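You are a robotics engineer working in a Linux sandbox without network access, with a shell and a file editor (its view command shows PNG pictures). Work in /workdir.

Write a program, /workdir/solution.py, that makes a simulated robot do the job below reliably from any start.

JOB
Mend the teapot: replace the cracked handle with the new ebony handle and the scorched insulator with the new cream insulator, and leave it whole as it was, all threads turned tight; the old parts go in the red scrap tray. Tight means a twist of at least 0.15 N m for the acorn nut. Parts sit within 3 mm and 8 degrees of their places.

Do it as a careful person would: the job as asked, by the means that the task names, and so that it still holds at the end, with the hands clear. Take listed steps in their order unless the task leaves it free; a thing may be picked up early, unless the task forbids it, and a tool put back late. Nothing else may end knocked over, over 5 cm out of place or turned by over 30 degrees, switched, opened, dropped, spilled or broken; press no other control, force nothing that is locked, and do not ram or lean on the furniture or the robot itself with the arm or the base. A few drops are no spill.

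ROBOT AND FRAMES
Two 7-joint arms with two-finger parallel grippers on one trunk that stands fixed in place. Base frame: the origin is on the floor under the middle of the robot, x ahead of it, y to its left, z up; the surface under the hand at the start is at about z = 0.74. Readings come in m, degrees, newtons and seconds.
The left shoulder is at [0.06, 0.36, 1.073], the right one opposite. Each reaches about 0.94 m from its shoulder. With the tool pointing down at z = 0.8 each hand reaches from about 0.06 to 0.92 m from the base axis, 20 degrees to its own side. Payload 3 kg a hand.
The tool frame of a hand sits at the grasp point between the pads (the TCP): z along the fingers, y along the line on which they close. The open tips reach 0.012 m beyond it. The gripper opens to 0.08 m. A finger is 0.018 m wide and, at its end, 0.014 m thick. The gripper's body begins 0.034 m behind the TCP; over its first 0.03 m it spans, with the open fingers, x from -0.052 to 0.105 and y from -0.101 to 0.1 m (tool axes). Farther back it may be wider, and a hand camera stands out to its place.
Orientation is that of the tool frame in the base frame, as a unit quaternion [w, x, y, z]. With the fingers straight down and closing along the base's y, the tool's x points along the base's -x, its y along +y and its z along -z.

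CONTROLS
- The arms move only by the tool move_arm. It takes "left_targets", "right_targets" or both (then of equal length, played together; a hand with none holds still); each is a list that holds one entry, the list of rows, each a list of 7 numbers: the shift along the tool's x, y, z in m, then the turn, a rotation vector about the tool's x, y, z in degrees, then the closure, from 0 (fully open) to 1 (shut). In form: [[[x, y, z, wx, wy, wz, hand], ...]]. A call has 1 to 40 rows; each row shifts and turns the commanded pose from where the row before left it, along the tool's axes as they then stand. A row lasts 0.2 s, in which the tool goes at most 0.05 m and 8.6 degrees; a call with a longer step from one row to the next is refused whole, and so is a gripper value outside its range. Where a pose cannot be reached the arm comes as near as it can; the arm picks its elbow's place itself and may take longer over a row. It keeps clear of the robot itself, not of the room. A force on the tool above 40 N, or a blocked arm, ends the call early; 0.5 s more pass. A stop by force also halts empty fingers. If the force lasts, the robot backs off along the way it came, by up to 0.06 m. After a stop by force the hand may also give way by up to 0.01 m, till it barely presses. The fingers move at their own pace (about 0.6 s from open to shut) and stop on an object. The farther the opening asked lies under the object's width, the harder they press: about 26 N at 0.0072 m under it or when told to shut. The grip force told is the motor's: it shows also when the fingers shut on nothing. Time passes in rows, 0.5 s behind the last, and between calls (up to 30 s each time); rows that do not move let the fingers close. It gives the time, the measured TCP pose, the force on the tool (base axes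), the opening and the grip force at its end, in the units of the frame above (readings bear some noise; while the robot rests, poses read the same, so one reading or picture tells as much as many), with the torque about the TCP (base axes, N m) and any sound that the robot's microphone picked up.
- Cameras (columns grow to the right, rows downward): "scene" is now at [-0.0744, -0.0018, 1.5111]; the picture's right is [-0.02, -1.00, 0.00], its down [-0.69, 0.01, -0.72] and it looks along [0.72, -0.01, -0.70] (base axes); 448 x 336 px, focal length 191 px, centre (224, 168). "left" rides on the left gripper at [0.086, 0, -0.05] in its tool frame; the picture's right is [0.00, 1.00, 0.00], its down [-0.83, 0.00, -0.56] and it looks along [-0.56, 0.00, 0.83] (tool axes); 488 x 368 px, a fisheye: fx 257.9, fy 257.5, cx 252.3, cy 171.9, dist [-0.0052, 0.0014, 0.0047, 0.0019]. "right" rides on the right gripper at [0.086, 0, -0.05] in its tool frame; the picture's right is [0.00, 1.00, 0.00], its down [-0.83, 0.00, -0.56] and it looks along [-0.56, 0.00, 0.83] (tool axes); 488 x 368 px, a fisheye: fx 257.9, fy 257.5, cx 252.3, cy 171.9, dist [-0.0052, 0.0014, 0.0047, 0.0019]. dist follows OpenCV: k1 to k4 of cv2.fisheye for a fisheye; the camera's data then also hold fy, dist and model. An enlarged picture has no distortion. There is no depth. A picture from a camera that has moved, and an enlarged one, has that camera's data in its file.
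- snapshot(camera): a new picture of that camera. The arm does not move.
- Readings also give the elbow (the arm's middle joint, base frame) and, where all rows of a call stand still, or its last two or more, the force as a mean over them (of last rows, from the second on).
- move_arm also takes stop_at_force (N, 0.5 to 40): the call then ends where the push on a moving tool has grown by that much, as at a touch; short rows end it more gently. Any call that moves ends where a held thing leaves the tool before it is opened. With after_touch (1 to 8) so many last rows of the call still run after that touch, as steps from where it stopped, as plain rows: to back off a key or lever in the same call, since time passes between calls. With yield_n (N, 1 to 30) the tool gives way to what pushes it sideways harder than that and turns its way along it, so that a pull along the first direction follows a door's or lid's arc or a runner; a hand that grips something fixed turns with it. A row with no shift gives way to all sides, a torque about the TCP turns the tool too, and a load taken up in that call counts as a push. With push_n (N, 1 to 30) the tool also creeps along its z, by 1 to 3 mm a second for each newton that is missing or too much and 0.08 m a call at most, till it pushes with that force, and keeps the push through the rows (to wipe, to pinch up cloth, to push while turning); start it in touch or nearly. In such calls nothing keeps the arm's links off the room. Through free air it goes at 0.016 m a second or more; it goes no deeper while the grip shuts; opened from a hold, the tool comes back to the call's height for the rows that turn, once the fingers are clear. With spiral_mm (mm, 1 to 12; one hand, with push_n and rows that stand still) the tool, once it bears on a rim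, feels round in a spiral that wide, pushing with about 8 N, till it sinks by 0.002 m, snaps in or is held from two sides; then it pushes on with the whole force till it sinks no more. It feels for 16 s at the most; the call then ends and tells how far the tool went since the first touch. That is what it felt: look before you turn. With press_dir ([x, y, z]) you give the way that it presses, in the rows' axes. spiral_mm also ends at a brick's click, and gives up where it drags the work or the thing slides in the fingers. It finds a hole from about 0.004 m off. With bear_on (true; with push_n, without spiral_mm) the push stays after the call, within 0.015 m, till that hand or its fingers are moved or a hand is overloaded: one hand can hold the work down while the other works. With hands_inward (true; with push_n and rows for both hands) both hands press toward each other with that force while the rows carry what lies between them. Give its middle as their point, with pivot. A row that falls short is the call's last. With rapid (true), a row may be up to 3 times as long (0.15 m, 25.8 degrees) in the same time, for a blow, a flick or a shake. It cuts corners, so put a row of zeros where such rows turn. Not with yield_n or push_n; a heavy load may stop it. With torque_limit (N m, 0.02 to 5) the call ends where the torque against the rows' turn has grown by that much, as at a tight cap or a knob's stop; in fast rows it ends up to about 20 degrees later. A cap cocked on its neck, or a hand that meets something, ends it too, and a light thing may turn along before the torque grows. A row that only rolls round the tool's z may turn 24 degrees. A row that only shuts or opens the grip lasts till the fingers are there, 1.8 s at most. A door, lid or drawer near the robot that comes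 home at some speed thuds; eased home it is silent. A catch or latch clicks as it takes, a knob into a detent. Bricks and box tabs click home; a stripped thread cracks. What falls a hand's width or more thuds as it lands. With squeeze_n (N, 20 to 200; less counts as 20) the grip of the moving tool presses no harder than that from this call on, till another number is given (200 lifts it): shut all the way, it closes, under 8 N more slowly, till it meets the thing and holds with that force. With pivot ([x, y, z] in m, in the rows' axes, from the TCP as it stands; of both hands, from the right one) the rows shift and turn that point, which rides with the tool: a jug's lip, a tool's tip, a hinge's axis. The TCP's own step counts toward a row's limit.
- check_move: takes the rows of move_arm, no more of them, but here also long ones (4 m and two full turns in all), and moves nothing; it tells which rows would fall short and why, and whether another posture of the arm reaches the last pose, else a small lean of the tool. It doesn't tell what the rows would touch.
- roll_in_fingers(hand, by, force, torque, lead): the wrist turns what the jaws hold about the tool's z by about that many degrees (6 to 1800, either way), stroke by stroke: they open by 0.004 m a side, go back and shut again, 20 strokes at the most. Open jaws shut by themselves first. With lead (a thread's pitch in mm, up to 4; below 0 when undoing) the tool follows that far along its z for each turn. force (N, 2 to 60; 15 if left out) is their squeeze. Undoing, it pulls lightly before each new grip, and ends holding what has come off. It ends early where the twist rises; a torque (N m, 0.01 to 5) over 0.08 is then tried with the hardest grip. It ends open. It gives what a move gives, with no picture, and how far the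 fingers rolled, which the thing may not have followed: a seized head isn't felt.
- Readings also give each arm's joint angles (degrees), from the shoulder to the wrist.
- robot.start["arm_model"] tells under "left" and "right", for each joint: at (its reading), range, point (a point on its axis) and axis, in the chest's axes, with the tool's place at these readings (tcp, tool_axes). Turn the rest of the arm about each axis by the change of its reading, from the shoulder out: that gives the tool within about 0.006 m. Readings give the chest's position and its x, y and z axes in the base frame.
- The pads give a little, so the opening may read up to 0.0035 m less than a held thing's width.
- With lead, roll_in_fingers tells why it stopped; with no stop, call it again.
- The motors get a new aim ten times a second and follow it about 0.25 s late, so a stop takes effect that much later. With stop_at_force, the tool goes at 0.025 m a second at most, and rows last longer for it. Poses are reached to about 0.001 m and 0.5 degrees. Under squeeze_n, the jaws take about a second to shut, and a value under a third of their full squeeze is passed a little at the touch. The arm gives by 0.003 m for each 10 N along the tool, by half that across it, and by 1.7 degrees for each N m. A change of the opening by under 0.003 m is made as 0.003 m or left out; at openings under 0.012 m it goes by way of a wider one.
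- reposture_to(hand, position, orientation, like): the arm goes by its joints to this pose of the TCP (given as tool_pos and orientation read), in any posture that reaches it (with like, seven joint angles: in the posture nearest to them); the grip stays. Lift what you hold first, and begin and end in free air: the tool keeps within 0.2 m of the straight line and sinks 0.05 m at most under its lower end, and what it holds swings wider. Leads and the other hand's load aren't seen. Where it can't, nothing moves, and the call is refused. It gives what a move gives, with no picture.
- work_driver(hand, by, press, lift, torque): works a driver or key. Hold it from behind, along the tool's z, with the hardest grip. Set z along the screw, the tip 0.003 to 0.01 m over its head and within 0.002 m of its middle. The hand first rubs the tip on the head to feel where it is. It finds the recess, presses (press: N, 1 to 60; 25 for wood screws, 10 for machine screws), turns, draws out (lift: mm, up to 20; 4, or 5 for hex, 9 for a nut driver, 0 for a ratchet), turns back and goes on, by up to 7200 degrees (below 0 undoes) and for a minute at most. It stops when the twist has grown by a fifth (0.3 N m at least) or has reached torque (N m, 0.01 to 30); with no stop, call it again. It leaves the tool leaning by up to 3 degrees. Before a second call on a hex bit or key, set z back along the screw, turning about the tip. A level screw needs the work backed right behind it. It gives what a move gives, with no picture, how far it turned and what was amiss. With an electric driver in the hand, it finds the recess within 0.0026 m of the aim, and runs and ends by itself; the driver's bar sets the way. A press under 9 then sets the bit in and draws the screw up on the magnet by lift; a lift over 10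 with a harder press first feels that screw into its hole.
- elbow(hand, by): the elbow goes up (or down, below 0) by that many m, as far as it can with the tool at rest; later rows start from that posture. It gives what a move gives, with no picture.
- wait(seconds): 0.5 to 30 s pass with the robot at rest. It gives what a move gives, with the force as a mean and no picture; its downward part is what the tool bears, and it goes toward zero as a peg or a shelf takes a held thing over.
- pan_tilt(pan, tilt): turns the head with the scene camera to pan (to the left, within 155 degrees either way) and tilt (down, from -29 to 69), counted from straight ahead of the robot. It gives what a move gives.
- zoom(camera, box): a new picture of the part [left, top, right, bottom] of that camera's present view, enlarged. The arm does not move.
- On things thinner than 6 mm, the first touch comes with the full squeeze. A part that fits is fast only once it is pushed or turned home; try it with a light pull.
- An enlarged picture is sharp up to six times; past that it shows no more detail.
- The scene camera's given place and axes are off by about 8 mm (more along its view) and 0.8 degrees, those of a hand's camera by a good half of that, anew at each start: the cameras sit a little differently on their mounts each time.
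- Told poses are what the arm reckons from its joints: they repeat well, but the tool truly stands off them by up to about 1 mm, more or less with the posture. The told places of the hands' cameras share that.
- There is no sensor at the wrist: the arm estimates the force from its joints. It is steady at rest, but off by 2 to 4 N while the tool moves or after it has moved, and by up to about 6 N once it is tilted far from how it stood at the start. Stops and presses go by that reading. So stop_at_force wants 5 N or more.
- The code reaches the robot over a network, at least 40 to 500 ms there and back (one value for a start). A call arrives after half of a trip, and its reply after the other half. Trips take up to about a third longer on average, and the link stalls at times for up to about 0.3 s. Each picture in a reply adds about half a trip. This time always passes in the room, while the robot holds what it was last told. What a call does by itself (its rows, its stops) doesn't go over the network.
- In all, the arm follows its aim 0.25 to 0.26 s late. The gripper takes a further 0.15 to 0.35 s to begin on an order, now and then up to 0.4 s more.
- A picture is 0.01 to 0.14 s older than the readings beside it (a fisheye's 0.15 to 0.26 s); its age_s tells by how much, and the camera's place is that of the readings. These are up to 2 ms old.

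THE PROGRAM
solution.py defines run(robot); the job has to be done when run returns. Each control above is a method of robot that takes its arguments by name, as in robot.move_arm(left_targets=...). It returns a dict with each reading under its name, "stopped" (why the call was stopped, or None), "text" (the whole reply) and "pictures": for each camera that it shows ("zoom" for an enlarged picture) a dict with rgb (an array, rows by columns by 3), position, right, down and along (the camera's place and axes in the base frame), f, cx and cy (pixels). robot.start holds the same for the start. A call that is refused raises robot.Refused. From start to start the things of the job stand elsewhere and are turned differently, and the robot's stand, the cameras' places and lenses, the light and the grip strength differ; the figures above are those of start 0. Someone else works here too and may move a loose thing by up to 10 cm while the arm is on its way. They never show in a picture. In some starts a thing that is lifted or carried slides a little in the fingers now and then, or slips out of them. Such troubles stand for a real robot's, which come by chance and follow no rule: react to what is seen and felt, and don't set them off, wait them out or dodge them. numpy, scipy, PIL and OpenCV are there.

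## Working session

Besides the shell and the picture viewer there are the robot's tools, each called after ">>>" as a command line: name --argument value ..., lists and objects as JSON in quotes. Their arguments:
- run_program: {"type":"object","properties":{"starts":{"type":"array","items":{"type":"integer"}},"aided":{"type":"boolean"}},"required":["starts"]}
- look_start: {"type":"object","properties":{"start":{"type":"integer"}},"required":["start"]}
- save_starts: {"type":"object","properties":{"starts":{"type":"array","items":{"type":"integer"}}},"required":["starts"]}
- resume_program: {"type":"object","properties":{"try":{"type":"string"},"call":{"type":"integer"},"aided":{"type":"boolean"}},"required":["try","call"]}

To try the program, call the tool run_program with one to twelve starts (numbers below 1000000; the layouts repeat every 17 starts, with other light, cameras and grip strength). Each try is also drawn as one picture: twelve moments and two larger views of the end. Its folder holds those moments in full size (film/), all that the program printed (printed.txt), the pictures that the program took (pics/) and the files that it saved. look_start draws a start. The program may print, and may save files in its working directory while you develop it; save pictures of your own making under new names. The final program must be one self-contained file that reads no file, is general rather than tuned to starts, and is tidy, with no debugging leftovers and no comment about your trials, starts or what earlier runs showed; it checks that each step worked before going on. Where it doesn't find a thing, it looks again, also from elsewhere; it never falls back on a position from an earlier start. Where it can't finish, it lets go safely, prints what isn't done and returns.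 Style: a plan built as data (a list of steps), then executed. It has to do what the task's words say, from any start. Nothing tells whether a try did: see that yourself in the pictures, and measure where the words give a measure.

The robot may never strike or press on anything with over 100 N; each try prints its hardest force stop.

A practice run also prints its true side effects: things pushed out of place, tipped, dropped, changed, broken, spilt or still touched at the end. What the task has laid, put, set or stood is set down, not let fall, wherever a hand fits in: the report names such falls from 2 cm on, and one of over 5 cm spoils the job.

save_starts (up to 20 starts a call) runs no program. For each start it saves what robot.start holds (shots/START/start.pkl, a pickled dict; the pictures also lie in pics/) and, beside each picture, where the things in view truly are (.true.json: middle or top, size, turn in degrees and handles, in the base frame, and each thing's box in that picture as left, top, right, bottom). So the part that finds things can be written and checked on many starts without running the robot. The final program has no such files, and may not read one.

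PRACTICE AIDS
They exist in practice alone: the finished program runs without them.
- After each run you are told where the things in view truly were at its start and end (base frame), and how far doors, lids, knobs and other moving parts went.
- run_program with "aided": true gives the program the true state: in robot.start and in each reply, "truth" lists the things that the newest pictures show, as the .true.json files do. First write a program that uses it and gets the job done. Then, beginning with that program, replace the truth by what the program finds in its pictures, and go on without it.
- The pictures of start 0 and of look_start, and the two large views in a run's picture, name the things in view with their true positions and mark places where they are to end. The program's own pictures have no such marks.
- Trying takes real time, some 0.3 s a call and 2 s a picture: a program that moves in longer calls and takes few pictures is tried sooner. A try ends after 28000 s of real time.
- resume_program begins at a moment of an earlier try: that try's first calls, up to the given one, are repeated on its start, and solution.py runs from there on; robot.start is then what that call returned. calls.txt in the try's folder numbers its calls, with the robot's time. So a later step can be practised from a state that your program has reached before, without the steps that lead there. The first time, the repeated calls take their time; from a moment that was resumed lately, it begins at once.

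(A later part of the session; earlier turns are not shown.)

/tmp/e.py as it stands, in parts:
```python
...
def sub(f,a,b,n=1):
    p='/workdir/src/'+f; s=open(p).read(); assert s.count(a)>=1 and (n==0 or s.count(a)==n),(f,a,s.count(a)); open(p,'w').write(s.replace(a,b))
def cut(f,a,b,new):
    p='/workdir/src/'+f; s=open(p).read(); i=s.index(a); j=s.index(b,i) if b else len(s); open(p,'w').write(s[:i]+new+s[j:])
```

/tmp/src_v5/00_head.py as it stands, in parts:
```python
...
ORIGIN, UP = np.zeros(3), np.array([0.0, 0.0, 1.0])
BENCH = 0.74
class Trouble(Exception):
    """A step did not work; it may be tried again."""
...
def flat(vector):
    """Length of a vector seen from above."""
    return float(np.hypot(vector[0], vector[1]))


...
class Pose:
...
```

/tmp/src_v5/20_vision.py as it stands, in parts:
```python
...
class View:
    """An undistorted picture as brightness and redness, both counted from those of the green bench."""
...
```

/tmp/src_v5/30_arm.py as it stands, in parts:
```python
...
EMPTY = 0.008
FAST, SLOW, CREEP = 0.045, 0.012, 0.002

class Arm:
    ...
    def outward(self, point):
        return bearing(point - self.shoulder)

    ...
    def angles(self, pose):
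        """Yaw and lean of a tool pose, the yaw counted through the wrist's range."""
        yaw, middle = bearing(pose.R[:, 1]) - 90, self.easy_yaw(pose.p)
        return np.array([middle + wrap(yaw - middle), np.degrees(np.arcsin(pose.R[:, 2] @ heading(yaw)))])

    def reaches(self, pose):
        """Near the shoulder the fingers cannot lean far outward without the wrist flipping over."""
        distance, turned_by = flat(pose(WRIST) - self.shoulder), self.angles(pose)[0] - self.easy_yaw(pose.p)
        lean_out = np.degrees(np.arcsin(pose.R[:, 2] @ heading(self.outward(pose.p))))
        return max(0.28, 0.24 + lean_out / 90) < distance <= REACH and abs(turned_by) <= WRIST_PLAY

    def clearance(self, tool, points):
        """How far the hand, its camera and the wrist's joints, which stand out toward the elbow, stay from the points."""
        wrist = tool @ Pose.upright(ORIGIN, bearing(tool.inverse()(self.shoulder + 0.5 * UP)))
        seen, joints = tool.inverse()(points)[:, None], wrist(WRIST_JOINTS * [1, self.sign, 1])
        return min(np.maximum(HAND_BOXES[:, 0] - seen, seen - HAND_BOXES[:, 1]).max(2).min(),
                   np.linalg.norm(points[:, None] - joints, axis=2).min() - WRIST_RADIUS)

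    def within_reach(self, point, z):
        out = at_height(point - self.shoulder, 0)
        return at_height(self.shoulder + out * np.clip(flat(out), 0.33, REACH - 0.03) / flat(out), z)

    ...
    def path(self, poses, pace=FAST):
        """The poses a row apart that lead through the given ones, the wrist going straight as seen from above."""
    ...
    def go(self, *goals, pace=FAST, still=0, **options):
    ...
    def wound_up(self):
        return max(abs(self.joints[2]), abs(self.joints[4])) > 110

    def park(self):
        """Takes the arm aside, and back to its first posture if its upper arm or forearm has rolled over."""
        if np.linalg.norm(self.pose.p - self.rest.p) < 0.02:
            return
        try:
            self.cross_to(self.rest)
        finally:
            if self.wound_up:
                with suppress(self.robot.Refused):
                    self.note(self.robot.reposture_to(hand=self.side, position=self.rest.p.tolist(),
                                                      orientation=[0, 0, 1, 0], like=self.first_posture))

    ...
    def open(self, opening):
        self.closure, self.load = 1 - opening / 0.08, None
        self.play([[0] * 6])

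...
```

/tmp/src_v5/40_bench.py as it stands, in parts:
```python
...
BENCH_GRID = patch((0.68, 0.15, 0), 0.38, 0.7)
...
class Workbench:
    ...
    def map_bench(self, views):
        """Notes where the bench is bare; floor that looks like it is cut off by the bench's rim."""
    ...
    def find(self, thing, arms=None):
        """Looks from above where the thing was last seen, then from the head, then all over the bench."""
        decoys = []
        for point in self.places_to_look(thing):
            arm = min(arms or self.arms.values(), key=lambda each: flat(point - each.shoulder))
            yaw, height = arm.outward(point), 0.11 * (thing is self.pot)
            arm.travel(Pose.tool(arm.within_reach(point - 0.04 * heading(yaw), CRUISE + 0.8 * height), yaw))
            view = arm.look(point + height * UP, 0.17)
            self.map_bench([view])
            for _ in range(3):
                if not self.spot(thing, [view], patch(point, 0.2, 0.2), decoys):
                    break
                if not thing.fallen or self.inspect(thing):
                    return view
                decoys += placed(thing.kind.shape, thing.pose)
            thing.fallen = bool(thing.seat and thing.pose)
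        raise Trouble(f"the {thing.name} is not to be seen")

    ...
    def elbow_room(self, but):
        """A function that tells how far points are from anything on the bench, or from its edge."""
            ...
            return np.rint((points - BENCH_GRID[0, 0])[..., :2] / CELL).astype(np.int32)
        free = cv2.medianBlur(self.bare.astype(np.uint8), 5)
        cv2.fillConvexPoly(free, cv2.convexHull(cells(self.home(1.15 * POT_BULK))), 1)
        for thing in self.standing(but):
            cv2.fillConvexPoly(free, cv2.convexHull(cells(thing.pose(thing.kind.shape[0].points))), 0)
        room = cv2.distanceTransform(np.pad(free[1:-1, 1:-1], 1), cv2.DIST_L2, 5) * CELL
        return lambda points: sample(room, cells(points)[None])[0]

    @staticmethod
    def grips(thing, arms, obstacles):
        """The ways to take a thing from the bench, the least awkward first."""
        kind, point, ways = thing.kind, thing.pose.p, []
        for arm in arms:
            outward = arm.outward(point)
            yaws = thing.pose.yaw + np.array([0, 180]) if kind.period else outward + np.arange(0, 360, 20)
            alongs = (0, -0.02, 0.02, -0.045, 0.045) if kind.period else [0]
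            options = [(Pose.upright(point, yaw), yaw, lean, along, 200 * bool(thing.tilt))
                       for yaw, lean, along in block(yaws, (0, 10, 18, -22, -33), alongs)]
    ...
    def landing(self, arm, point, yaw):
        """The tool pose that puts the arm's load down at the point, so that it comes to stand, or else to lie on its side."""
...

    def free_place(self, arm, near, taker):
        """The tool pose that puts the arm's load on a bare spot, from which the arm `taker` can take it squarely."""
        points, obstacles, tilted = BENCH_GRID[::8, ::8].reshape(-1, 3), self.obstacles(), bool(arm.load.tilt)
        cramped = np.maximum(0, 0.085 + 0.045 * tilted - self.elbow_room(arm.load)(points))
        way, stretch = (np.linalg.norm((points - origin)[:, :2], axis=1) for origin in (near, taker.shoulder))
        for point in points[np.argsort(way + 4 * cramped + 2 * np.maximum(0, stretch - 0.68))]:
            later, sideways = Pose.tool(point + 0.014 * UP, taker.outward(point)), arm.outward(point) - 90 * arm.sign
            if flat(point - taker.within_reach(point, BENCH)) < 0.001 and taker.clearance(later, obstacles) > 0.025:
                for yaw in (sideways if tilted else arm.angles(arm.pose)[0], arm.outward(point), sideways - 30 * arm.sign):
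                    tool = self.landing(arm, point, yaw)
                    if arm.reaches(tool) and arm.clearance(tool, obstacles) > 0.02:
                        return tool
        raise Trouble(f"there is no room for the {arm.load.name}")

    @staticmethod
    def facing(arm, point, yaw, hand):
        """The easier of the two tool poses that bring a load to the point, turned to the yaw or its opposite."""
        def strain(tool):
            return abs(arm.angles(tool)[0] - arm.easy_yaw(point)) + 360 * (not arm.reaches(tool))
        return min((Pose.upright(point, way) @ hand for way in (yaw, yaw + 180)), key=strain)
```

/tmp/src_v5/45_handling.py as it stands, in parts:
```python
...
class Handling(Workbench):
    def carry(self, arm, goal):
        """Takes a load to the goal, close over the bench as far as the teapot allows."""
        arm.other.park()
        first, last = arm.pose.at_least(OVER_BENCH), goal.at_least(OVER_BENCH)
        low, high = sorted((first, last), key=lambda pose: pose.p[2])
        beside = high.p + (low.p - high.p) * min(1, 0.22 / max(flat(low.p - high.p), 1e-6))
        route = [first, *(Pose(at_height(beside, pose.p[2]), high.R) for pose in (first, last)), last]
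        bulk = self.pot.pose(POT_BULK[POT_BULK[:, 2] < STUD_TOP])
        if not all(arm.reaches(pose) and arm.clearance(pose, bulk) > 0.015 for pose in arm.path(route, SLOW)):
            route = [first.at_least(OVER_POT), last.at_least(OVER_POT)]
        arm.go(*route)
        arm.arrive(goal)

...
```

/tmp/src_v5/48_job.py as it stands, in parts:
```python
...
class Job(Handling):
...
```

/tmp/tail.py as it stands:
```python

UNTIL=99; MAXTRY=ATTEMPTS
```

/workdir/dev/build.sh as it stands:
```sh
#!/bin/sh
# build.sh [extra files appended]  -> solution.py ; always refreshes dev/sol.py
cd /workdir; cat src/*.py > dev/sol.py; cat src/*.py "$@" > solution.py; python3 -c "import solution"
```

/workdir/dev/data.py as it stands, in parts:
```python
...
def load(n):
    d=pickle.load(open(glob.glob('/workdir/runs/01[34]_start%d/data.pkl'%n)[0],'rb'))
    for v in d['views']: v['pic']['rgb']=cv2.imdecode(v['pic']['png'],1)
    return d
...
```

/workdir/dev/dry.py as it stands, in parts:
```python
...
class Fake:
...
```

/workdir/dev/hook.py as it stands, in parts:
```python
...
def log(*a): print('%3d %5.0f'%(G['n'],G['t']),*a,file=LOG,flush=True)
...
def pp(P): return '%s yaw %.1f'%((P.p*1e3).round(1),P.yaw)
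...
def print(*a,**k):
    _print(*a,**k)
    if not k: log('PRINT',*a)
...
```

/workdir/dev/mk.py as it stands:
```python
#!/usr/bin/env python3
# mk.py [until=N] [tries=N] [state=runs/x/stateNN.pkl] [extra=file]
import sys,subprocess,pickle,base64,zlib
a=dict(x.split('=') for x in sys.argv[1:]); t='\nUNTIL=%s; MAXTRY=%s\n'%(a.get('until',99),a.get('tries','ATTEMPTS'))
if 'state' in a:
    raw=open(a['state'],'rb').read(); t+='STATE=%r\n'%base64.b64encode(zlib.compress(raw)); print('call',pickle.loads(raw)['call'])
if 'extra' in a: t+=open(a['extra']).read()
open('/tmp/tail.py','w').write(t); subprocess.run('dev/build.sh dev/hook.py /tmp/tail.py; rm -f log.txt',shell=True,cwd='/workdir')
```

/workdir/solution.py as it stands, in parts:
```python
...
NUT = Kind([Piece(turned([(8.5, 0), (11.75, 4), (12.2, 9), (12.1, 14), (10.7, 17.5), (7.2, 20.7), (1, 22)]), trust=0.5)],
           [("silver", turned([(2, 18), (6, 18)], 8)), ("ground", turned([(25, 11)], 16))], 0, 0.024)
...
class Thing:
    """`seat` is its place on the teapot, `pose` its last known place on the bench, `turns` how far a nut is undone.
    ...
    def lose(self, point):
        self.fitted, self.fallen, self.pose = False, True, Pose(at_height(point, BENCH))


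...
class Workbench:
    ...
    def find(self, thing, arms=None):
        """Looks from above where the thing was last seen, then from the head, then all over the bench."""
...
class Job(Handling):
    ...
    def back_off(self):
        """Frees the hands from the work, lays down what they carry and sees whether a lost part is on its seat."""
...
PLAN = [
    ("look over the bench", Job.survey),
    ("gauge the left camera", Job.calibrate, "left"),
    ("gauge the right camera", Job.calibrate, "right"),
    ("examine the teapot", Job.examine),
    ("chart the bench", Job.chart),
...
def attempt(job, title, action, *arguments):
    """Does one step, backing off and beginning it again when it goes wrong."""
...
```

```bash
cd /workdir; python3 - <<'E'
import re,glob,numpy as np
for f in sorted(glob.glob('runs/0[23]*/log.txt')):
    L=open(f).read().split('\n')
    for i,l in enumerate(L):
        if 'STOP' in l and 'left the tool' in l and 'PRINT' not in l:
            p=np.array(re.search(r'\[(.*?)\]',l).group(1).split(),float)
            m=next((x for x in L[i:i+3] if 'has left the fingers' in x),None)
            if not m: continue
            name=re.search(r'the (\w+ \w+) has left',m).group(1)
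            q=next((x for x in L[i:i+400] if 'INSPECT True '+name in x),None)
            if q: r=np.array(re.findall(r'\[(.*?)\]',q)[1].split(),float); print(f[5:-8],name,p.round(),'->',(r-p)[:2].round(),q[-8:])
            else: print(f[5:-8],name,p.round(),'-> ?')
E
sed -n 1,60p dev/dry.py | cut -c1-220
```

```text
023_start7 right nut [578.  59. 948.] -> [-60.  -4.] 0 tilt 0
024_start18 left nut [698. 190. 990.] -> [  83. -185.]  tilt 48
024_start19 left nut [606. 312. 760.] -> [ 68. 315.]  tilt 48
025_start27 right nut [ 485. -110.  857.] -> [13. 66.] 0 tilt 0
026_start19 left nut [601. 351. 886.] -> [-2.  9.] 0 tilt 0
026_start19 left nut [680. 431. 950.] -> [ -99. -180.] 0 tilt 0
026_start21 left nut [680. 249. 795.] -> ?
026_start32 right nut [ 680. -161.  796.] -> ?
026_start32 ebony handle [713. 478. 795.] -> [-1.  2.]  tilt 90
027_start6 ebony handle [658. 211. 795.] -> [-10.   0.]  tilt 90
027_start6 ebony handle [660. 209. 774.] -> [11. -1.]  tilt 90
027_start6 new insulator [454. 162. 795.] -> [38. 37.] 3 tilt 0
031_start37 left nut [515. 220. 944.] -> ?
031_start40 right nut [ 501. -231.  796.] -> [ 1. -5.] 0 tilt 0
import sys,time,traceback; sys.path.insert(0,'/workdir/dev')
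from t_spot import *
import sol
class Fake:
    class Refused(Exception): pass
    def __init__(s,n):
        s.start=FR(n).start; s.d=dict(s.start); s.t=0; s.bad={}; s.step=0
    def move_arm(s,**kw):
        a='left' if 'left_targets' in kw else 'right'; arm=s.job.arms[a]; P=arm.pose; rows=kw[a+'_targets'][0]; assert 1<=len(rows)<=40
        who='/'.join([f.name for f in traceback.extract_stack()[:-1] if f.name not in('play','go','arrive','<lambda>')][-2:])
        obs=s.job.obstacles() if s.job.standing() else None
        for r in rows:
            r=np.array(r); assert np.linalg.norm(r[:3])<=.05 and (np.linalg.norm(r[3:6])<=8.6 or abs(r[5])<=24 and not r[3:5].any()),r
            P=P.nudged(np.r_[r[:3],np.radians(r[3:6])]); s.t+=.2
            e=flat(P(WRIST)-arm.shoulder); w=abs(arm.angles(P)[0]-arm.easy_yaw(P.p))
            for k,v,b in (('far',e*1e3,e>REACH+.004),('near',-e*1e3,e<.27),('wrist',w,w>WRIST_PLAY+6)):
                if b: s.bad[s.step,who,k]=max(s.bad.get((s.step,who,k),-1e9),round(v))
            if obs is not None and not any(k in who for k in('grasp','spin','comes_free','lift_off','lower','peck','steadied','move_pot','resistance','open','shut','roll','put_on','fit')):
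                c=arm.clearance(P,obs)
                if c<.003 and not who.endswith('set_down'): s.bad[s.step,who,'clear']=(round(c*1e3),(P.p*1e3).round().tolist())
        s.t+=.8; x,y,z,w=Rotation.from_matrix(P.R).as_quat()
        s.d.update({a+'_tool_pos':P.p,a+'_orientation':[w,x,y,z],a+'_opening':max(.022,.08*(1-rows[-1][6])),'stopped':None}); return s.d
class V0:
    def __init__(s): s.blockers=[]
    def shows(s,*a): return True
def dry(n,setup=None,verbose=False):
    d=load(n); T=d['truth']; r=Fake(n); J=r.job=Job(r); out=[]
    V=[View(x['pic'],J.head) for x in d['views'] if x['tag'] in('tile','potfar','barfar','ringfar','trayfar')]; J.map_bench(V)
    for name,tn in NAMES.items(): J.things[name].pose=Pose.upright(at_height(T[tn]['centre'],BENCH),T[tn]['yaw']+180)
    t=T['teapot leaflet']; J.things['leaflet'].pose=Pose.upright(at_height(t['centre'],BENCH),t['yaw']+90)@Pose(np.array([-.0965,0,0]))
    m=Mount(); J.portraits=[View(x['pic'],m) for x in d['views'] if x['tag'] in('pot',)][:4]
    J.home=J.pot.pose; th=J.things; th["ebony handle"].seat, th["new insulator"].seat = th["cracked handle"].seat, th["scorched insulator"].seat
    def jspot(thing,*a): return True
    J.spot=jspot; J.map_bench=lambda v:0; J.resistance=lambda a:.3
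    for a in J.arms.values(): a.look=lambda *a,**k:V0(); a.park()
    sol.settle=lambda v,s,p,sp:(p,.9); sol.lie_of=lambda v,k,g,o:(g,0); sol.print=lambda *a:0
    def tell(name,fmt):
        old=getattr(J,name)
        def f(*a,**k):
            t=time.time(); x=old(*a,**k); out.append(fmt(x)+('(%.0fs)'%(time.time()-t) if time.time()-t>1.5 else '')); return x
        setattr(J,name,f)
    tell('work_place',lambda P:'' if P is J.pot.pose else 'W%d,%d/%d'%(*P.p[:2]*1e3,P.yaw))
    tell('best_grip',lambda g:'G-' if not g else 'G%s%.0f%s'%(g.arm.side[0],g.awkwardness,'' if g.square else '!'))
    tell('free_place',lambda P:'F%d,%d'%(*P.p[:2]*1e3,))
    for a in J.arms.values():
        def lower(goal,force=6,a=a,old=a.lower):
            if a.load and a.load.kind is NUT and goal.p[2]>.85 and flat((goal@a.held).p-J.pot.pose(a.load.seat.p))>.003: old(goal.raised(.005)); return .003
            return old(goal,force)
        a.lower=lower
    if setup: setup(J,r)
    for i,step in list(enumerate(PLAN))[5:]:
        r.step=i
        try: step[1](J,*step[2:])
        except Trouble as e: out.append('FAIL %d %s'%(i,e)); break
    print(n,'home %d,%d/%d'%(*J.home.p[:2]*1e3,J.home.yaw),*filter(None,out),'back %d'%(flat(J.pot.pose.p-J.home.p)*1e3),'t%d'%r.t); 
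    if r.bad: print('    ',r.bad)
if __name__=='__main__':
    for n in ([int(a) for a in sys.argv[1:]] or STARTS): dry(n)
```

```bash
cd /workdir; cat > dev/t_map.py <<'E'
import sys; sys.path.insert(0,'/workdir/dev')
from dry import *
for n in STARTS:
    d=load(n); T=d['truth']; r=Fake(n); J=Job(r)
    J.map_bench([View(x['pic'],J.head) for x in d['views'] if x['tag'] in('tile','potfar','barfar','ringfar','trayfar')])
    P=BENCH_GRID[cv2.medianBlur(J.bare.astype(np.uint8),9)>0]*1e3
    c=lambda k:(np.array(T[k]['centre'][:2])*1e3).round().astype(int)
    print(n,'x %d..%d y %d..%d'%(P[:,0].min(),P[:,0].max(),P[:,1].min(),P[:,1].max()),'tray',c('red scrap tray'),'pot',c('cracked handle'),'leaf',c('teapot leaflet'))
E
python3 dev/t_map.py
```

```text
1 x 467..1057 y -430..847 tray [ 700 -290] pot [724 -81] leaf [951 115]
2 x 515..1057 y -360..847 tray [ 750 -240] pot [705  69] leaf [980  10]
3 x 417..1057 y -260..847 tray [ 650 -140] pot [522 220] leaf [868 224]
4 x 552..1057 y -367..847 tray [ 800 -240] pot [711 -11] leaf [1102  102]
6 x 417..1057 y -407..847 tray [ 650 -290] pot [668 -56] leaf [969 -63]
8 x 457..1057 y -205..847 tray [700 -90] pot [641 224] leaf [945 187]
9 x 417..1057 y -307..829 tray [ 650 -190] pot [608  65] leaf [933  86]
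10 x 365..1037 y -212..847 tray [600 -90] pot [583 124] leaf [874 139]
12 x 362..1057 y -262..847 tray [ 600 -140] pot [619 106] leaf [901 102]
13 x 367..1045 y -377..847 tray [ 600 -240] pot [512  46] leaf [856 177]
15 x 565..1057 y -375..847 tray [ 800 -240] pot [692 130] leaf [1067   73]
16 x 467..1057 y -267..847 tray [ 700 -140] pot [697 229] leaf [975  22]
```

```bash
cd /workdir
PYTHONPATH=dev python3 - <<'E'
from e import *
sub('30_arm.py','FAST, SLOW, CREEP = 0.045, 0.012, 0.002','FAST, GENTLE, SLOW, CREEP = 0.045, 0.016, 0.012, 0.002')
sub('45_handling.py','"""Takes a load to the goal, close over the bench as far as the teapot allows."""','"""Takes a load to the goal, gently and close over the bench as far as the teapot allows."""')
sub('45_handling.py','arm.go(*route)','arm.go(*route, pace=GENTLE)')
cut('40_bench.py','    def free_place','    @staticmethod\n    def facing','''    def free_place(self, arm, near, taker):
        """The tool pose that puts the arm's load on a bare spot away from the edge, where the arm `taker` can get at it."""
        points, obstacles, tilted = BENCH_GRID[::8, ::8].reshape(-1, 3), self.obstacles(), bool(arm.load.tilt)
        cramped = np.maximum(0, 0.065 + 0.065 * tilted - self.elbow_room(arm.load)(points))
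        edges = ConvexHull(BENCH_GRID[self.bare][:, :2]).equations
        exposed = np.maximum(0, 0.22 + (points[:, :2] @ edges[:, :2].T + edges[:, 2]).max(1))
        way, stretch = (np.linalg.norm((points - origin)[:, :2], axis=1) for origin in (near, taker.shoulder))

        def roomy(hand, tool):
            return hand.reaches(tool) and hand.clearance(tool, obstacles) > 0.025

        for point in points[np.argsort(way + 5 * cramped + 2 * exposed + 2 * np.maximum(0, stretch - 0.68))]:
            swings = np.array([0, -30, 30, -60, 60, -90, -120])
            sideways = arm.outward(point) - 90 * arm.sign
            if flat(point - taker.within_reach(point, BENCH)) < 0.001 and any(
                    roomy(taker, Pose.tool(point + 0.014 * UP, yaw)) for yaw in taker.outward(point) + taker.sign * swings):
                for yaw in (sideways if tilted else arm.angles(arm.pose)[0], *(arm.outward(point) + arm.sign * swings)):
                    tool = self.landing(arm, point, yaw)
                    if roomy(arm, tool):
                        return tool
        raise Trouble(f"there is no room for the {arm.load.name}")

''')
E
dev/build.sh; for n in "1 2 3" "4 6 8" "9 10 12" "13 15 16"; do (timeout 550 python3 dev/dry.py $n > "/tmp/dry_$n.txt" 2>&1 &) ; done; sleep 150; cat /tmp/dry_*\ *.txt | cut -c1-220
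```

```text
1 home 724,-81/85 W660,-52/90(3s) F680,149 F560,-230 Gl3 Gl4 Gl4 Gr3 back 0 t808
     {(13, 'travel/cross_to', 'clear'): (2, [660.0, -8.0, 930.0])}
2 home 705,69/79 W624,91/90(2s) F640,289 F680,-70 Gr14 Gl5 Gl4 Gr4 back 0 t817
     {(13, 'travel/cross_to', 'clear'): (2, [624.0, 136.0, 930.0])}
3 home 522,220/65 W516,163/90(4s) F680,349 F600,29 Gl4 Gl3 Gl3 Gr4 back 0 t812
     {(13, 'travel/cross_to', 'clear'): (2, [516.0, 208.0, 930.0])}
13 home 512,46/126 W480,55/90(5s) F580,249 F660,-70 Gl3 Gl2 Gl3 Gr3 back 0 t809
     {(13, 'travel/cross_to', 'clear'): (2, [480.0, 100.0, 930.0])}
15 home 692,130/59 W660,103/90 F740,309 F680,-90 Gr23 Gl10 Gl3 Gr3 back 0 t811
     {(12, 'scrap/grasp_on_pot', 'far'): 786, (12, 'grasp_on_pot/grasp', 'far'): 786, (12, 'grasp/shut', 'far'): 786, (12, 'scrap/comes_free', 'far'): 786, (12, 'scrap/lift_off', 'far'): 786, (12, 'scrap/carry', 'far'): 
16 home 697,229/135 W552,163/90(2s) F700,349 F580,-70 Gr4 Gl56! F695,425 Gl3 Gl3 Gr3 back 0 t865
     {(13, 'travel/cross_to', 'clear'): (2, [552.0, 208.0, 930.0])}
4 home 711,-11/37 W660,-52/90 F720,189 F660,-270 Gl60! F780,449 Gl4 Gl5 Gl3 Gr3 back 0 t856
     {(13, 'travel/cross_to', 'clear'): (2, [660.0, -8.0, 930.0])}
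6 home 668,-56/149 W636,-64/90(5s) F640,269 F520,-250 Gl2 Gl3 Gl3 Gr2 back 0 t810
     {(13, 'travel/cross_to', 'clear'): (2, [636.0, -20.0, 930.0])}
8 home 641,224/66 W576,139/90 F680,329 F580,-70 Gl3 Gl4 Gl3 Gr3 back 0 t818
     {(13, 'travel/cross_to', 'clear'): (2, [576.0, 184.0, 930.0])}
9 home 608,65/130 W564,43/90(5s) F640,229 F520,-150 Gl2 Gl3 Gl3 Gr3 back 0 t800
     {(13, 'travel/cross_to', 'clear'): (2, [564.0, 88.0, 930.0])}
10 home 583,124/100 (2s) F600,329 F480,-90 Gl2 Gl5 Gl3 Gr2 back 0 t748
     {(13, 'travel/cross_to', 'clear'): (2, [575.0, 167.0, 930.0])}
12 home 619,106/99 F600,309 F740,-70 Gl2 Gl4 Gl4 Gr4 back 0 t750
     {(13, 'travel/cross_to', 'clear'): (2, [612.0, 149.0, 930.0])}
```

```bash
cd /workdir; cat > dev/x_search.py <<'E'

def experiment(job):
    for i,step in enumerate(PLAN[:9]):
        log('=====',i,step[0])
        if not attempt(job,*step): return print('FAILED',i)
    th=Thing('ghost',NUT,job.things['right nut'].seat); th.lose(np.array([.62,-.1,0])); job.things['ghost']=th
    for k in range(4):
        log('=====',20+k,'search')
        try: job.back_off(); job.find(th); print('found?!',pp(th.pose))
        except Trouble as e: print(e)
E
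python3 dev/mk.py extra=dev/x_search.py; grep -c ghost solution.py
```

```text
1
```

>>> run_program --starts '[100,102]' --aided true

```text
start 100: the program ran to its end; ended at 594 s after 317 calls; force stops 0; side effects: none; picture: runs/033_start100/film.png
truly, at the start (base frame, m): silver teapot middle [0.705, 0.151, 0.822], turned -121.0 degrees; cream insulator middle [0.81, -0.028, 0.745], turned -143.0 degrees; cream insulator middle [0.67, 0.092, 0.873], turned -121.0 degrees; ebony handle middle [0.854, 0.374, 0.748], turned 177.0 degrees; acorn nut middle [0.715, 0.167, 0.906], turned -121.0 degrees; acorn nut middle [0.67, 0.092, 0.906], turned -121.0 degrees; cracked handle middle [0.692, 0.13, 0.887], turned -121.0 degrees; scorched insulator middle [0.715, 0.167, 0.873], turned -121.0 degrees; pot scrap top [0.8, -0.24, 0.744], turned -93.0 degrees
truly, at the end (base frame, m): silver teapot middle [0.661, 0.128, 0.822], turned -90.0 degrees; cream insulator middle [0.81, -0.028, 0.745], turned -143.0 degrees; cream insulator middle [0.661, 0.059, 0.873], turned -90.0 degrees; ebony handle middle [0.854, 0.374, 0.748], turned 177.0 degrees; acorn nut middle [0.66, 0.147, 0.906], turned -90.0 degrees; acorn nut middle [0.661, 0.059, 0.906], turned -90.0 degrees; cracked handle middle [0.661, 0.103, 0.887], turned -90.0 degrees; scorched insulator middle [0.66, 0.147, 0.873], turned -90.0 degrees; pot scrap top [0.8, -0.24, 0.744], turned -93.0 degrees; candle cup middle [0.725, 0.705, 0.758], turned -90.0 degrees; candle cup middle [0.725, 0.63, 0.758], turned -90.0 degrees; gilt nozzle middle [0.81, 0.705, 0.751], turned -90.0 degrees; drip pan middle [0.635, 0.71, 0.745], turned -90.0 degrees; gilt nozzle middle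 [0.81, 0.63, 0.751], turned -90.0 degrees; drip pan middle [0.635, 0.62, 0.745], turned -90.0 degrees; red candle middle [0.895, 0.705, 0.785], turned -90.0 degrees
the ghost is not to be seen
the left arm falls short
the left arm falls short
the left arm falls short

start 102: the program ran to its end; ended at 669 s after 352 calls; force stops 0; side effects: none; picture: runs/033_start102/film.png
truly, at the start (base frame, m): silver teapot middle [0.669, 0.107, 0.822], turned -142.0 degrees; cream insulator middle [0.845, 0.268, 0.745], turned 77.0 degrees; cream insulator middle [0.615, 0.064, 0.873], turned -142.0 degrees; ebony handle middle [0.802, 0.366, 0.748], turned 82.0 degrees; acorn nut middle [0.684, 0.118, 0.906], turned -142.0 degrees; acorn nut middle [0.615, 0.064, 0.906], turned -142.0 degrees; cracked handle middle [0.649, 0.091, 0.887], turned -142.0 degrees; scorched insulator middle [0.684, 0.118, 0.873], turned -142.0 degrees; pot scrap top [0.75, -0.14, 0.744], turned -93.0 degrees
truly, at the end (base frame, m): silver teapot middle [0.636, 0.106, 0.822], turned -90.0 degrees; cream insulator middle [0.845, 0.268, 0.745], turned 77.0 degrees; cream insulator middle [0.637, 0.037, 0.873], turned -90.0 degrees; ebony handle middle [0.802, 0.366, 0.748], turned 82.0 degrees; acorn nut middle [0.636, 0.125, 0.906], turned -90.0 degrees; acorn nut middle [0.637, 0.037, 0.906], turned -90.0 degrees; cracked handle middle [0.637, 0.081, 0.887], turned -90.0 degrees; scorched insulator middle [0.636, 0.125, 0.873], turned -90.0 degrees; pot scrap top [0.75, -0.14, 0.744], turned -93.0 degrees; gilt nozzle middle [0.76, 0.73, 0.751], turned -90.0 degrees; red candle middle [0.845, 0.75, 0.785], turned -90.0 degrees; candle cup middle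 [0.675, 0.73, 0.758], turned -90.0 degrees; red candle middle [0.845, 0.805, 0.785], turned -90.0 degrees; gilt nozzle middle [0.76, 0.805, 0.751], turned -90.0 degrees; candle cup middle [0.675, 0.805, 0.758], turned -90.0 degrees; drip pan middle [0.585, 0.72, 0.745], turned -90.0 degrees
the ghost is not to be seen
the left arm falls short
the left arm falls short
the left arm falls short
```

```bash
cd /workdir; for s in 100 102; do grep -m2 -B4 'falls short' runs/033_start$s/log.txt | cut -c1-260; grep REPOST runs/033_start$s/log.txt | head -5; echo; done
```

```text
258   503   L cross_to/go [713.2 641.9 989.5] y24 o45.4 F [-0.2  0.4  0.9] Tz 0.05 q-155,-74,90,77,74,93,-30 e1.16
259   505   L arrive/go [712.8 642.8 989.4] y23 o45.4 F [ 0.5 -0.5  0.3] Tz -0.04 q-155,-74,90,78,75,92,-30 e1.16
260   505 SPOT ghost [86] False
261   507   L cross_to/go [713.  691.5 990.2] y27 o45.4 F [ 0.8 -0.6  0.2] Tz 0.12 q-163,-74,92,70,74,93,-28 e1.15 left hand out of reach, approached as far as the arm can: row 4 (row 4: joint 1 at its end (1 is at the shoulder); short by 0.026 m and 2.0 degre
261   507 PRINT the left arm falls short
--
286   547   L cross_to/go [712.4 640.5 989. ] y23 o45.4 F [ 0.2 -0.9  1.7] Tz -0.09 q-155,-75,89,77,75,94,-30 e1.15
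287   548   L arrive/go [713.4 642.3 989.8] y23 o45.4 F [ 0.6 -0.8  0.9] Tz -0.14 q-155,-75,89,78,75,92,-31 e1.15
288   548 SPOT ghost [96] False
289   550   L cross_to/go [699.9 706.2 990.6] y28 o45.4 F [ 1.5  0.8 -0.8] Tz -0.07 q-163,-76,89,72,77,94,-29 e1.15 left hand out of reach, approached as far as the arm can: row 4 (row 4: joint 1 at its end (1 is at the shoulder); short by 0.025 m and 2.0 degr
289   550 PRINT the left arm falls short

343   663   L cross_to/go [753.9 645.9 990.5] y22 o45.4 F [ 1.4 -0.6 -0.7] Tz -0.09 q-163,-74,94,63,73,93,-24 e1.15
344   664   L arrive/go [752.7 644.5 989.3] y22 o45.4 F [ 1.4 -0.7 -0.5] Tz -0.04 q-163,-74,94,64,73,93,-25 e1.15
345   664 SPOT ghost [108] [953.4 849.3 740. ] yaw 0.0
346   666   L cross_to/go [749.8 650.8 990. ] y31 o45.4 F [ 1.1 -1.8 -1.4] Tz 0.04 q-163,-77,89,64,79,95,-17 e1.14 left hand out of reach, approached as far as the arm can: row 4 (row 4: joint 1 at its end (1 is at the shoulder); short by 0.005 m and 4.0 degre
346   666 PRINT the left arm falls short
--
346   666 TROUBLE
347   666    T cream 845,268,745 77/0; cream 637,37,873 -90/0; ebony 802,366,748 82/0; acorn 636,125,906 -90/0; acorn 637,37,906 -90/0; crack 637,81,887 -90/0; scorc 636,125,873 -90/0
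348   666    T cream 845,268,745 77/0; cream 637,37,873 -90/0; ebony 802,366,748 82/0; acorn 636,125,906 -90/0; acorn 637,37,906 -90/0; crack 637,81,887 -90/0; scorc 636,125,873 -90/0
349   667   L cross_to/go [748.4 652.6 990.1] y31 o45.4 F [ 1.5 -1.6 -1.1] Tz 0.02 q-163,-77,89,64,79,95,-17 e1.14 left hand out of reach, approached as far as the arm can: row 3 (row 3: joint 1 at its end (1 is at the shoulder); short by 0.036 m and 1.0 degre
349   667 PRINT the left arm falls short
112   221 REPOSTURE right [2.0, -29.8, -29.6, 137.0, -15.1, 70.0, -19.1]
303   582 REPOSTURE right [1.7, -29.8, -29.4, 137.1, -15.2, 70.0, -19.2]
```

```bash
cd /workdir; grep -h 'out of reach' runs/031_*/log.txt | sed 's/ F .* q/ q/; s/hand out of reach.*can://' | cut -c1-220 | head -8; echo; grep -m3 'out of reach' runs/033_start100/log.txt | cut -c1-60; python3 - <<'E'
import re,glob,numpy as np
for pat in ('031_*','033_start100'):
  for a in 'LR':
    Q=[];P=[]
    for f in glob.glob('runs/%s/log.txt'%pat):
        for l in open(f):
            m=re.search(r' %s \S+ \[(.*?)\].* q(\S+) e(\S+)'%a,l)
            if m: P.append(np.array(m.group(1).split(),float)); Q.append([*map(float,m.group(2).split(',')),float(m.group(3))])
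    Q=np.array(Q);P=np.array(P); r=P[:,2]>1110
    print(pat,a,'all',Q.min(0),Q.max(0)); print('    park',Q[r].min(0),Q[r].max(0))
E
sed -n 24,44p runs/032_start100/calls.txt | tr '\n' ';'; echo; sed -n 24,40p runs/033_start100/calls.txt | tr '\n' ';'
```

```text
261   507   L cross_to/go [713.  691.5 990.2] y27 o45.4 F [ 
289   550   L cross_to/go [699.9 706.2 990.6] y28 o45.4 F [ 
317   594   L cross_to/go [712.8 693.  990.3] y27 o45.4 F [ 
031_* L all [-146.    -63.   -116.     44.    -68.      0.   -205.      1.04] [148.   80.  149.  163.  106.   88.  116.    1.4]
    park [-146.    -40.    -34.    133.    -45.     67.    -58.      1.28] [  7.    58.   127.   138.    29.    88.     7.     1.39]
031_* R all [-143.    -72.    -36.     49.    -66.     11.   -206.      1.09] [ 63.   74.  158.  155.  109.   82.  115.    1.4]
    park [-143.    -39.    -34.    134.    -38.     67.    -56.      1.32] [  7.    48.   126.   137.    28.    81.     0.     1.39]
033_start100 L all [-163.    -76.    -18.     63.    -37.     47.   -171.      1.15] [ 17.   50.  123.  151.   77.  101.   84.    1.4]
    park [-119.   -74.   -18.   132.    -8.    68.   -80.     1.2] [-11.   -25.    57.   137.    55.   101.   -24.     1.39]
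033_start100 R all [ -55.    -46.    -24.     56.    -27.     47.   -184.      1.23] [ 36.    48.    57.   164.    40.    82.    78.     1.39]
    park [-55.   -28.   -24.   137.   -11.    67.   -41.     1.39] [ -4.   -25.    20.   138.    10.    69.   -22.     1.39]
24 48.8 s zoom;25 52.5 s move_arm;26 52.8 s zoom;27 62.3 s move_arm;28 63.6 s move_arm;29 63.9 s zoom;30 66.5 s move_arm;31 67.8 s move_arm;32 68.1 s zoom;33 73.1 s move_arm;34 76.6 s move_arm;35 77.9 s move_arm;36 78.1 s zoom;37 81.5 s move_arm;38 83.5 s move_arm;39 83.7 s zoom;40 87.4 s move_arm;41 87.6 s zoom;42 90.4 s move_arm;43 91.9 s move_arm;44 93.4 s move_arm;
24 48.2 s zoom;25 51.9 s move_arm;26 52.2 s zoom;27 61.6 s move_arm;28 63.0 s move_arm;29 63.3 s zoom;30 65.8 s move_arm;31 67.2 s move_arm;32 67.4 s zoom;33 72.5 s move_arm;34 76.1 s move_arm;35 77.4 s move_arm;36 77.7 s zoom;37 82.0 s move_arm;38 84.7 s move_arm;39 85.2 s zoom;40 88.7 s move_arm;
```

```bash
cd /workdir; sed -n 42,62p runs/032_start100/calls.txt | tr '\n' ';'; echo; dev/lg.sh 033_start100 8 8 150 | head -22
PYTHONPATH=dev python3 - <<'E'
from e import *
sub('30_arm.py','return max(abs(self.joints[2]), abs(self.joints[4])) > 110','return np.abs(self.joints[:5:2]).max() > 105')
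sub('30_arm.py','if its upper arm or forearm has rolled over','if its shoulder, upper arm or forearm has rolled over')
sub('40_bench.py','''            yaw, height = arm.outward(point), 0.11 * (thing is self.pot)
''','''            yaw, height = arm.outward(point), 0.11 * (thing is self.pot)
            if arm.wound_up:
                arm.park()
''')
E
python3 - <<'E'
import json,glob
for f in sorted(glob.glob('/workdir/runs/032_start100/pics/0[4-7]*_zoom.json'))[:9]:
    d=json.load(open(f)); print(f[-13:],d.get('position'))
E
```

```text
42 90.4 s move_arm;43 91.9 s move_arm;44 93.4 s move_arm;45 95.3 s move_arm;46 97.0 s move_arm;47 99.0 s move_arm;48 100.8 s move_arm;49 102.7 s move_arm;50 103.6 s move_arm;51 108.7 s move_arm;52 110.7 s move_arm;53 110.9 s zoom;54 114.4 s move_arm;55 114.6 s zoom;56 117.0 s move_arm;57 118.1 s move_arm;58 119.6 s move_arm;59 121.4 s move_arm;60 126.3 s move_arm;61 129.7 s move_arm;62 132.5 s move_arm;
 36 77 ===== 8 stand the teapot where both hands can work
 36 77 WORK_PLACE [660. 104. 740.] yaw 90.0
 37 82 L cross_to/go [693.3 130.9 990.5] y20 o56.0 F [-0.3 0. 0.5] Tz -0.02 q-2,28,27,94,-14,60,48 e1.32
 38 85 L arrive/go [692. 129.3 950. ] y20 o56.0 F [ 1.9 -0.6 1. ] Tz -0.27 q-1,31,25,96,-15,56,49 e1.31
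 40 89 L arrive/go [691.9 130.3 948.6] y-61 o56.0 F [ 0.7 -1.2 1.9] Tz -0.14 q-12,35,39,95,-25,58,-25 e1.30
 41 89 FIT sight_pot [16, 17] [692.3 129.9 739.5] yaw 58.9 q0.84
 41 89 T cream 670,92,873 -121/0; acorn 715,167,906 -121/0; acorn 670,92,906 -121/0; crack 692,130,887 -121/0; scorc 715,167,873 -121/0
 42 92 L grasp_on_pot/go [692.2 129.8 949.6] y-121 o56.0 F [ 1.6 -0.2 0. ] Tz -0.09 q-20,40,49,95,-33,61,-81 e1.28
 43 93 L grasp/go [691.5 129.7 906.1] y-121 o44.0 F [ 0.1 -1.2 -0.5] Tz 0.08 q-18,42,46,96,-36,57,-79 e1.27
 44 95 L grasp/go [692.7 130.4 888.3] y-121 o44.0 F [-0.3 -0.7 1.5] Tz -0.04 q-17,44,45,96,-37,55,-79 e1.26
 45 97 L grasp/shut [692.7 130.4 888.8] y-121 o21.4 F [-2.9 -0.7 2.6] Tz -0.09 q-17,44,45,96,-37,55,-79 e1.26
 46 99 L move_pot/go [660.5 105.2 895.2] y-90 o21.4 F [ 0.6 0.8 -7.8] Tz -0.01 q-14,38,43,102,-32,52,-47 e1.28
 47 100 L move_pot/go [660.7 104. 888.9] y-90 o21.4 F [-0.2 -0.1 -2.7] Tz -0.08 q-14,39,42,101,-33,52,-46 e1.28
 48 102 L move_pot/open [660.7 103.8 889. ] y-90 o45.4 F [-0.4 1. 1.7] Tz -0.1 q-14,39,42,101,-33,52,-46 e1.28
 49 104 L move_pot/go [660.4 104.1 947.2] y-90 o45.4 F [1. 0.2 0.9] Tz -0.06 q-16,34,45,100,-28,57,-49 e1.30
 50 108 L cross_to/go [ 623.2 118.9 1078.3] y-23 o45.4 F [-0.1 1.8 -0.2] Tz -0.18 q-14,13,41,103,-10,66,6 e1.37
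 51 109 L arrive/go [ 623.3 119.1 1078. ] y-23 o45.4 F [-0.2 2.1 0. ] Tz -0.15 q-14,13,41,103,-10,66,6 e1.37
 52 109 SPOT teapot [18] [660.8 103.3 740. ] yaw 90.0
 52 109 ===== 20 search
 52 109 TROUBLE
 53 109 T cream 810,-28,745 -143/0; cream 661,59,873 -90/0; ebony 854,374,748 177/0; acorn 660,147,906 -90/0; acorn 661,59,906 -90/0; crack 661,103,88
 54 109 T cream 810,-28,745 -143/0; cream 661,59,873 -90/0; ebony 854,374,748 177/0; acorn 660,147,906 -90/0; acorn 661,59,906 -90/0; crack 661,103,88
041_zoom.json [0.6692, -0.0921, 1.0402]
046_zoom.json [0.7239, 0.3799, 1.0399]
050_zoom.json [0.612, 0.1002, 0.9998]
053_zoom.json [0.6497, 0.2052, 0.9993]
068_zoom.json [0.5943, 0.0917, 0.9985]
070_zoom.json [0.5957, 0.2039, 0.9989]
```

```bash
cd /workdir; cat > solution.py <<'E'
def run(robot):
    print("\n".join(l[:300] for l in robot.start["text"].split("\n") if not l.startswith(("right","chest","head"))))
E
```

```text
(no output)
```

>>> resume_program --try "032_start100" --call 49

```text
start 100: the program ran to its end; ended at 103 s after 0 calls; force stops 0; side effects: none; picture: runs/034_start100/film.png
truly, at the start (base frame, m): silver teapot middle [0.705, 0.151, 0.822], turned -121.0 degrees; cream insulator middle [0.81, -0.028, 0.745], turned -143.0 degrees; cream insulator middle [0.67, 0.092, 0.873], turned -121.0 degrees; ebony handle middle [0.854, 0.374, 0.748], turned 177.0 degrees; acorn nut middle [0.715, 0.167, 0.906], turned -121.0 degrees; acorn nut middle [0.67, 0.092, 0.906], turned -121.0 degrees; cracked handle middle [0.692, 0.13, 0.887], turned -121.0 degrees; scorched insulator middle [0.715, 0.167, 0.873], turned -121.0 degrees; pot scrap top [0.8, -0.24, 0.744], turned -93.0 degrees
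truly, at the end (base frame, m): silver teapot middle [0.661, 0.135, 0.822], turned -90.0 degrees; cream insulator middle [0.81, -0.028, 0.745], turned -143.0 degrees; cream insulator middle [0.661, 0.065, 0.873], turned -90.0 degrees; ebony handle middle [0.854, 0.374, 0.748], turned 177.0 degrees; acorn nut middle [0.661, 0.153, 0.906], turned -90.0 degrees; acorn nut middle [0.661, 0.065, 0.906], turned -90.0 degrees; cracked handle middle [0.661, 0.109, 0.887], turned -90.0 degrees; scorched insulator middle [0.661, 0.153, 0.873], turned -90.0 degrees; pot scrap top [0.8, -0.24, 0.744], turned -93.0 degrees; teapot leaflet middle [1.067, 0.073, 0.873], turned -92.0 degrees; red scrap tray middle [0.8, -0.24, 0.752], turned -93.0 degrees
t: 102.7
left_tool_pos: [0.6587, 0.1056, 0.9454]
left_orientation: [-0.002, 0.706, 0.708, -0.002]
left_ft_force: [1.3, 1.8, -0.3]
left_torque: [0.21, 0.31, -0.09]
left_opening: 0.0451
left_gripper_force: 0.1
left_joint angles: [-16.3, 34.0, 45.5, 101.4, -28.2, 57.0, -49.7]
left_elbow: [0.292, 0.3671, 1.303]
left joints allow a turn about the tool's z of: [170.0, -180.0]
```

```bash
cd /workdir; dev/build.sh; wc -l solution.py
```

```text
1477 solution.py
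```

```bash
cd /workdir; timeout 500 python3 dev/dry.py 9 2>&1 | tail -3; cp -r src /tmp/src_v6; cp solution.py /tmp/solution_v6.py; grep -c -E 'hook|ghost' solution.py
```

```text
9 home 608,65/130 W564,43/90(2s) F640,229 F520,-150 Gl2 Gl3 Gl3 Gr3 back 0 t800
     {(13, 'travel/cross_to', 'clear'): (2, [564.0, 88.0, 930.0])}
0
```

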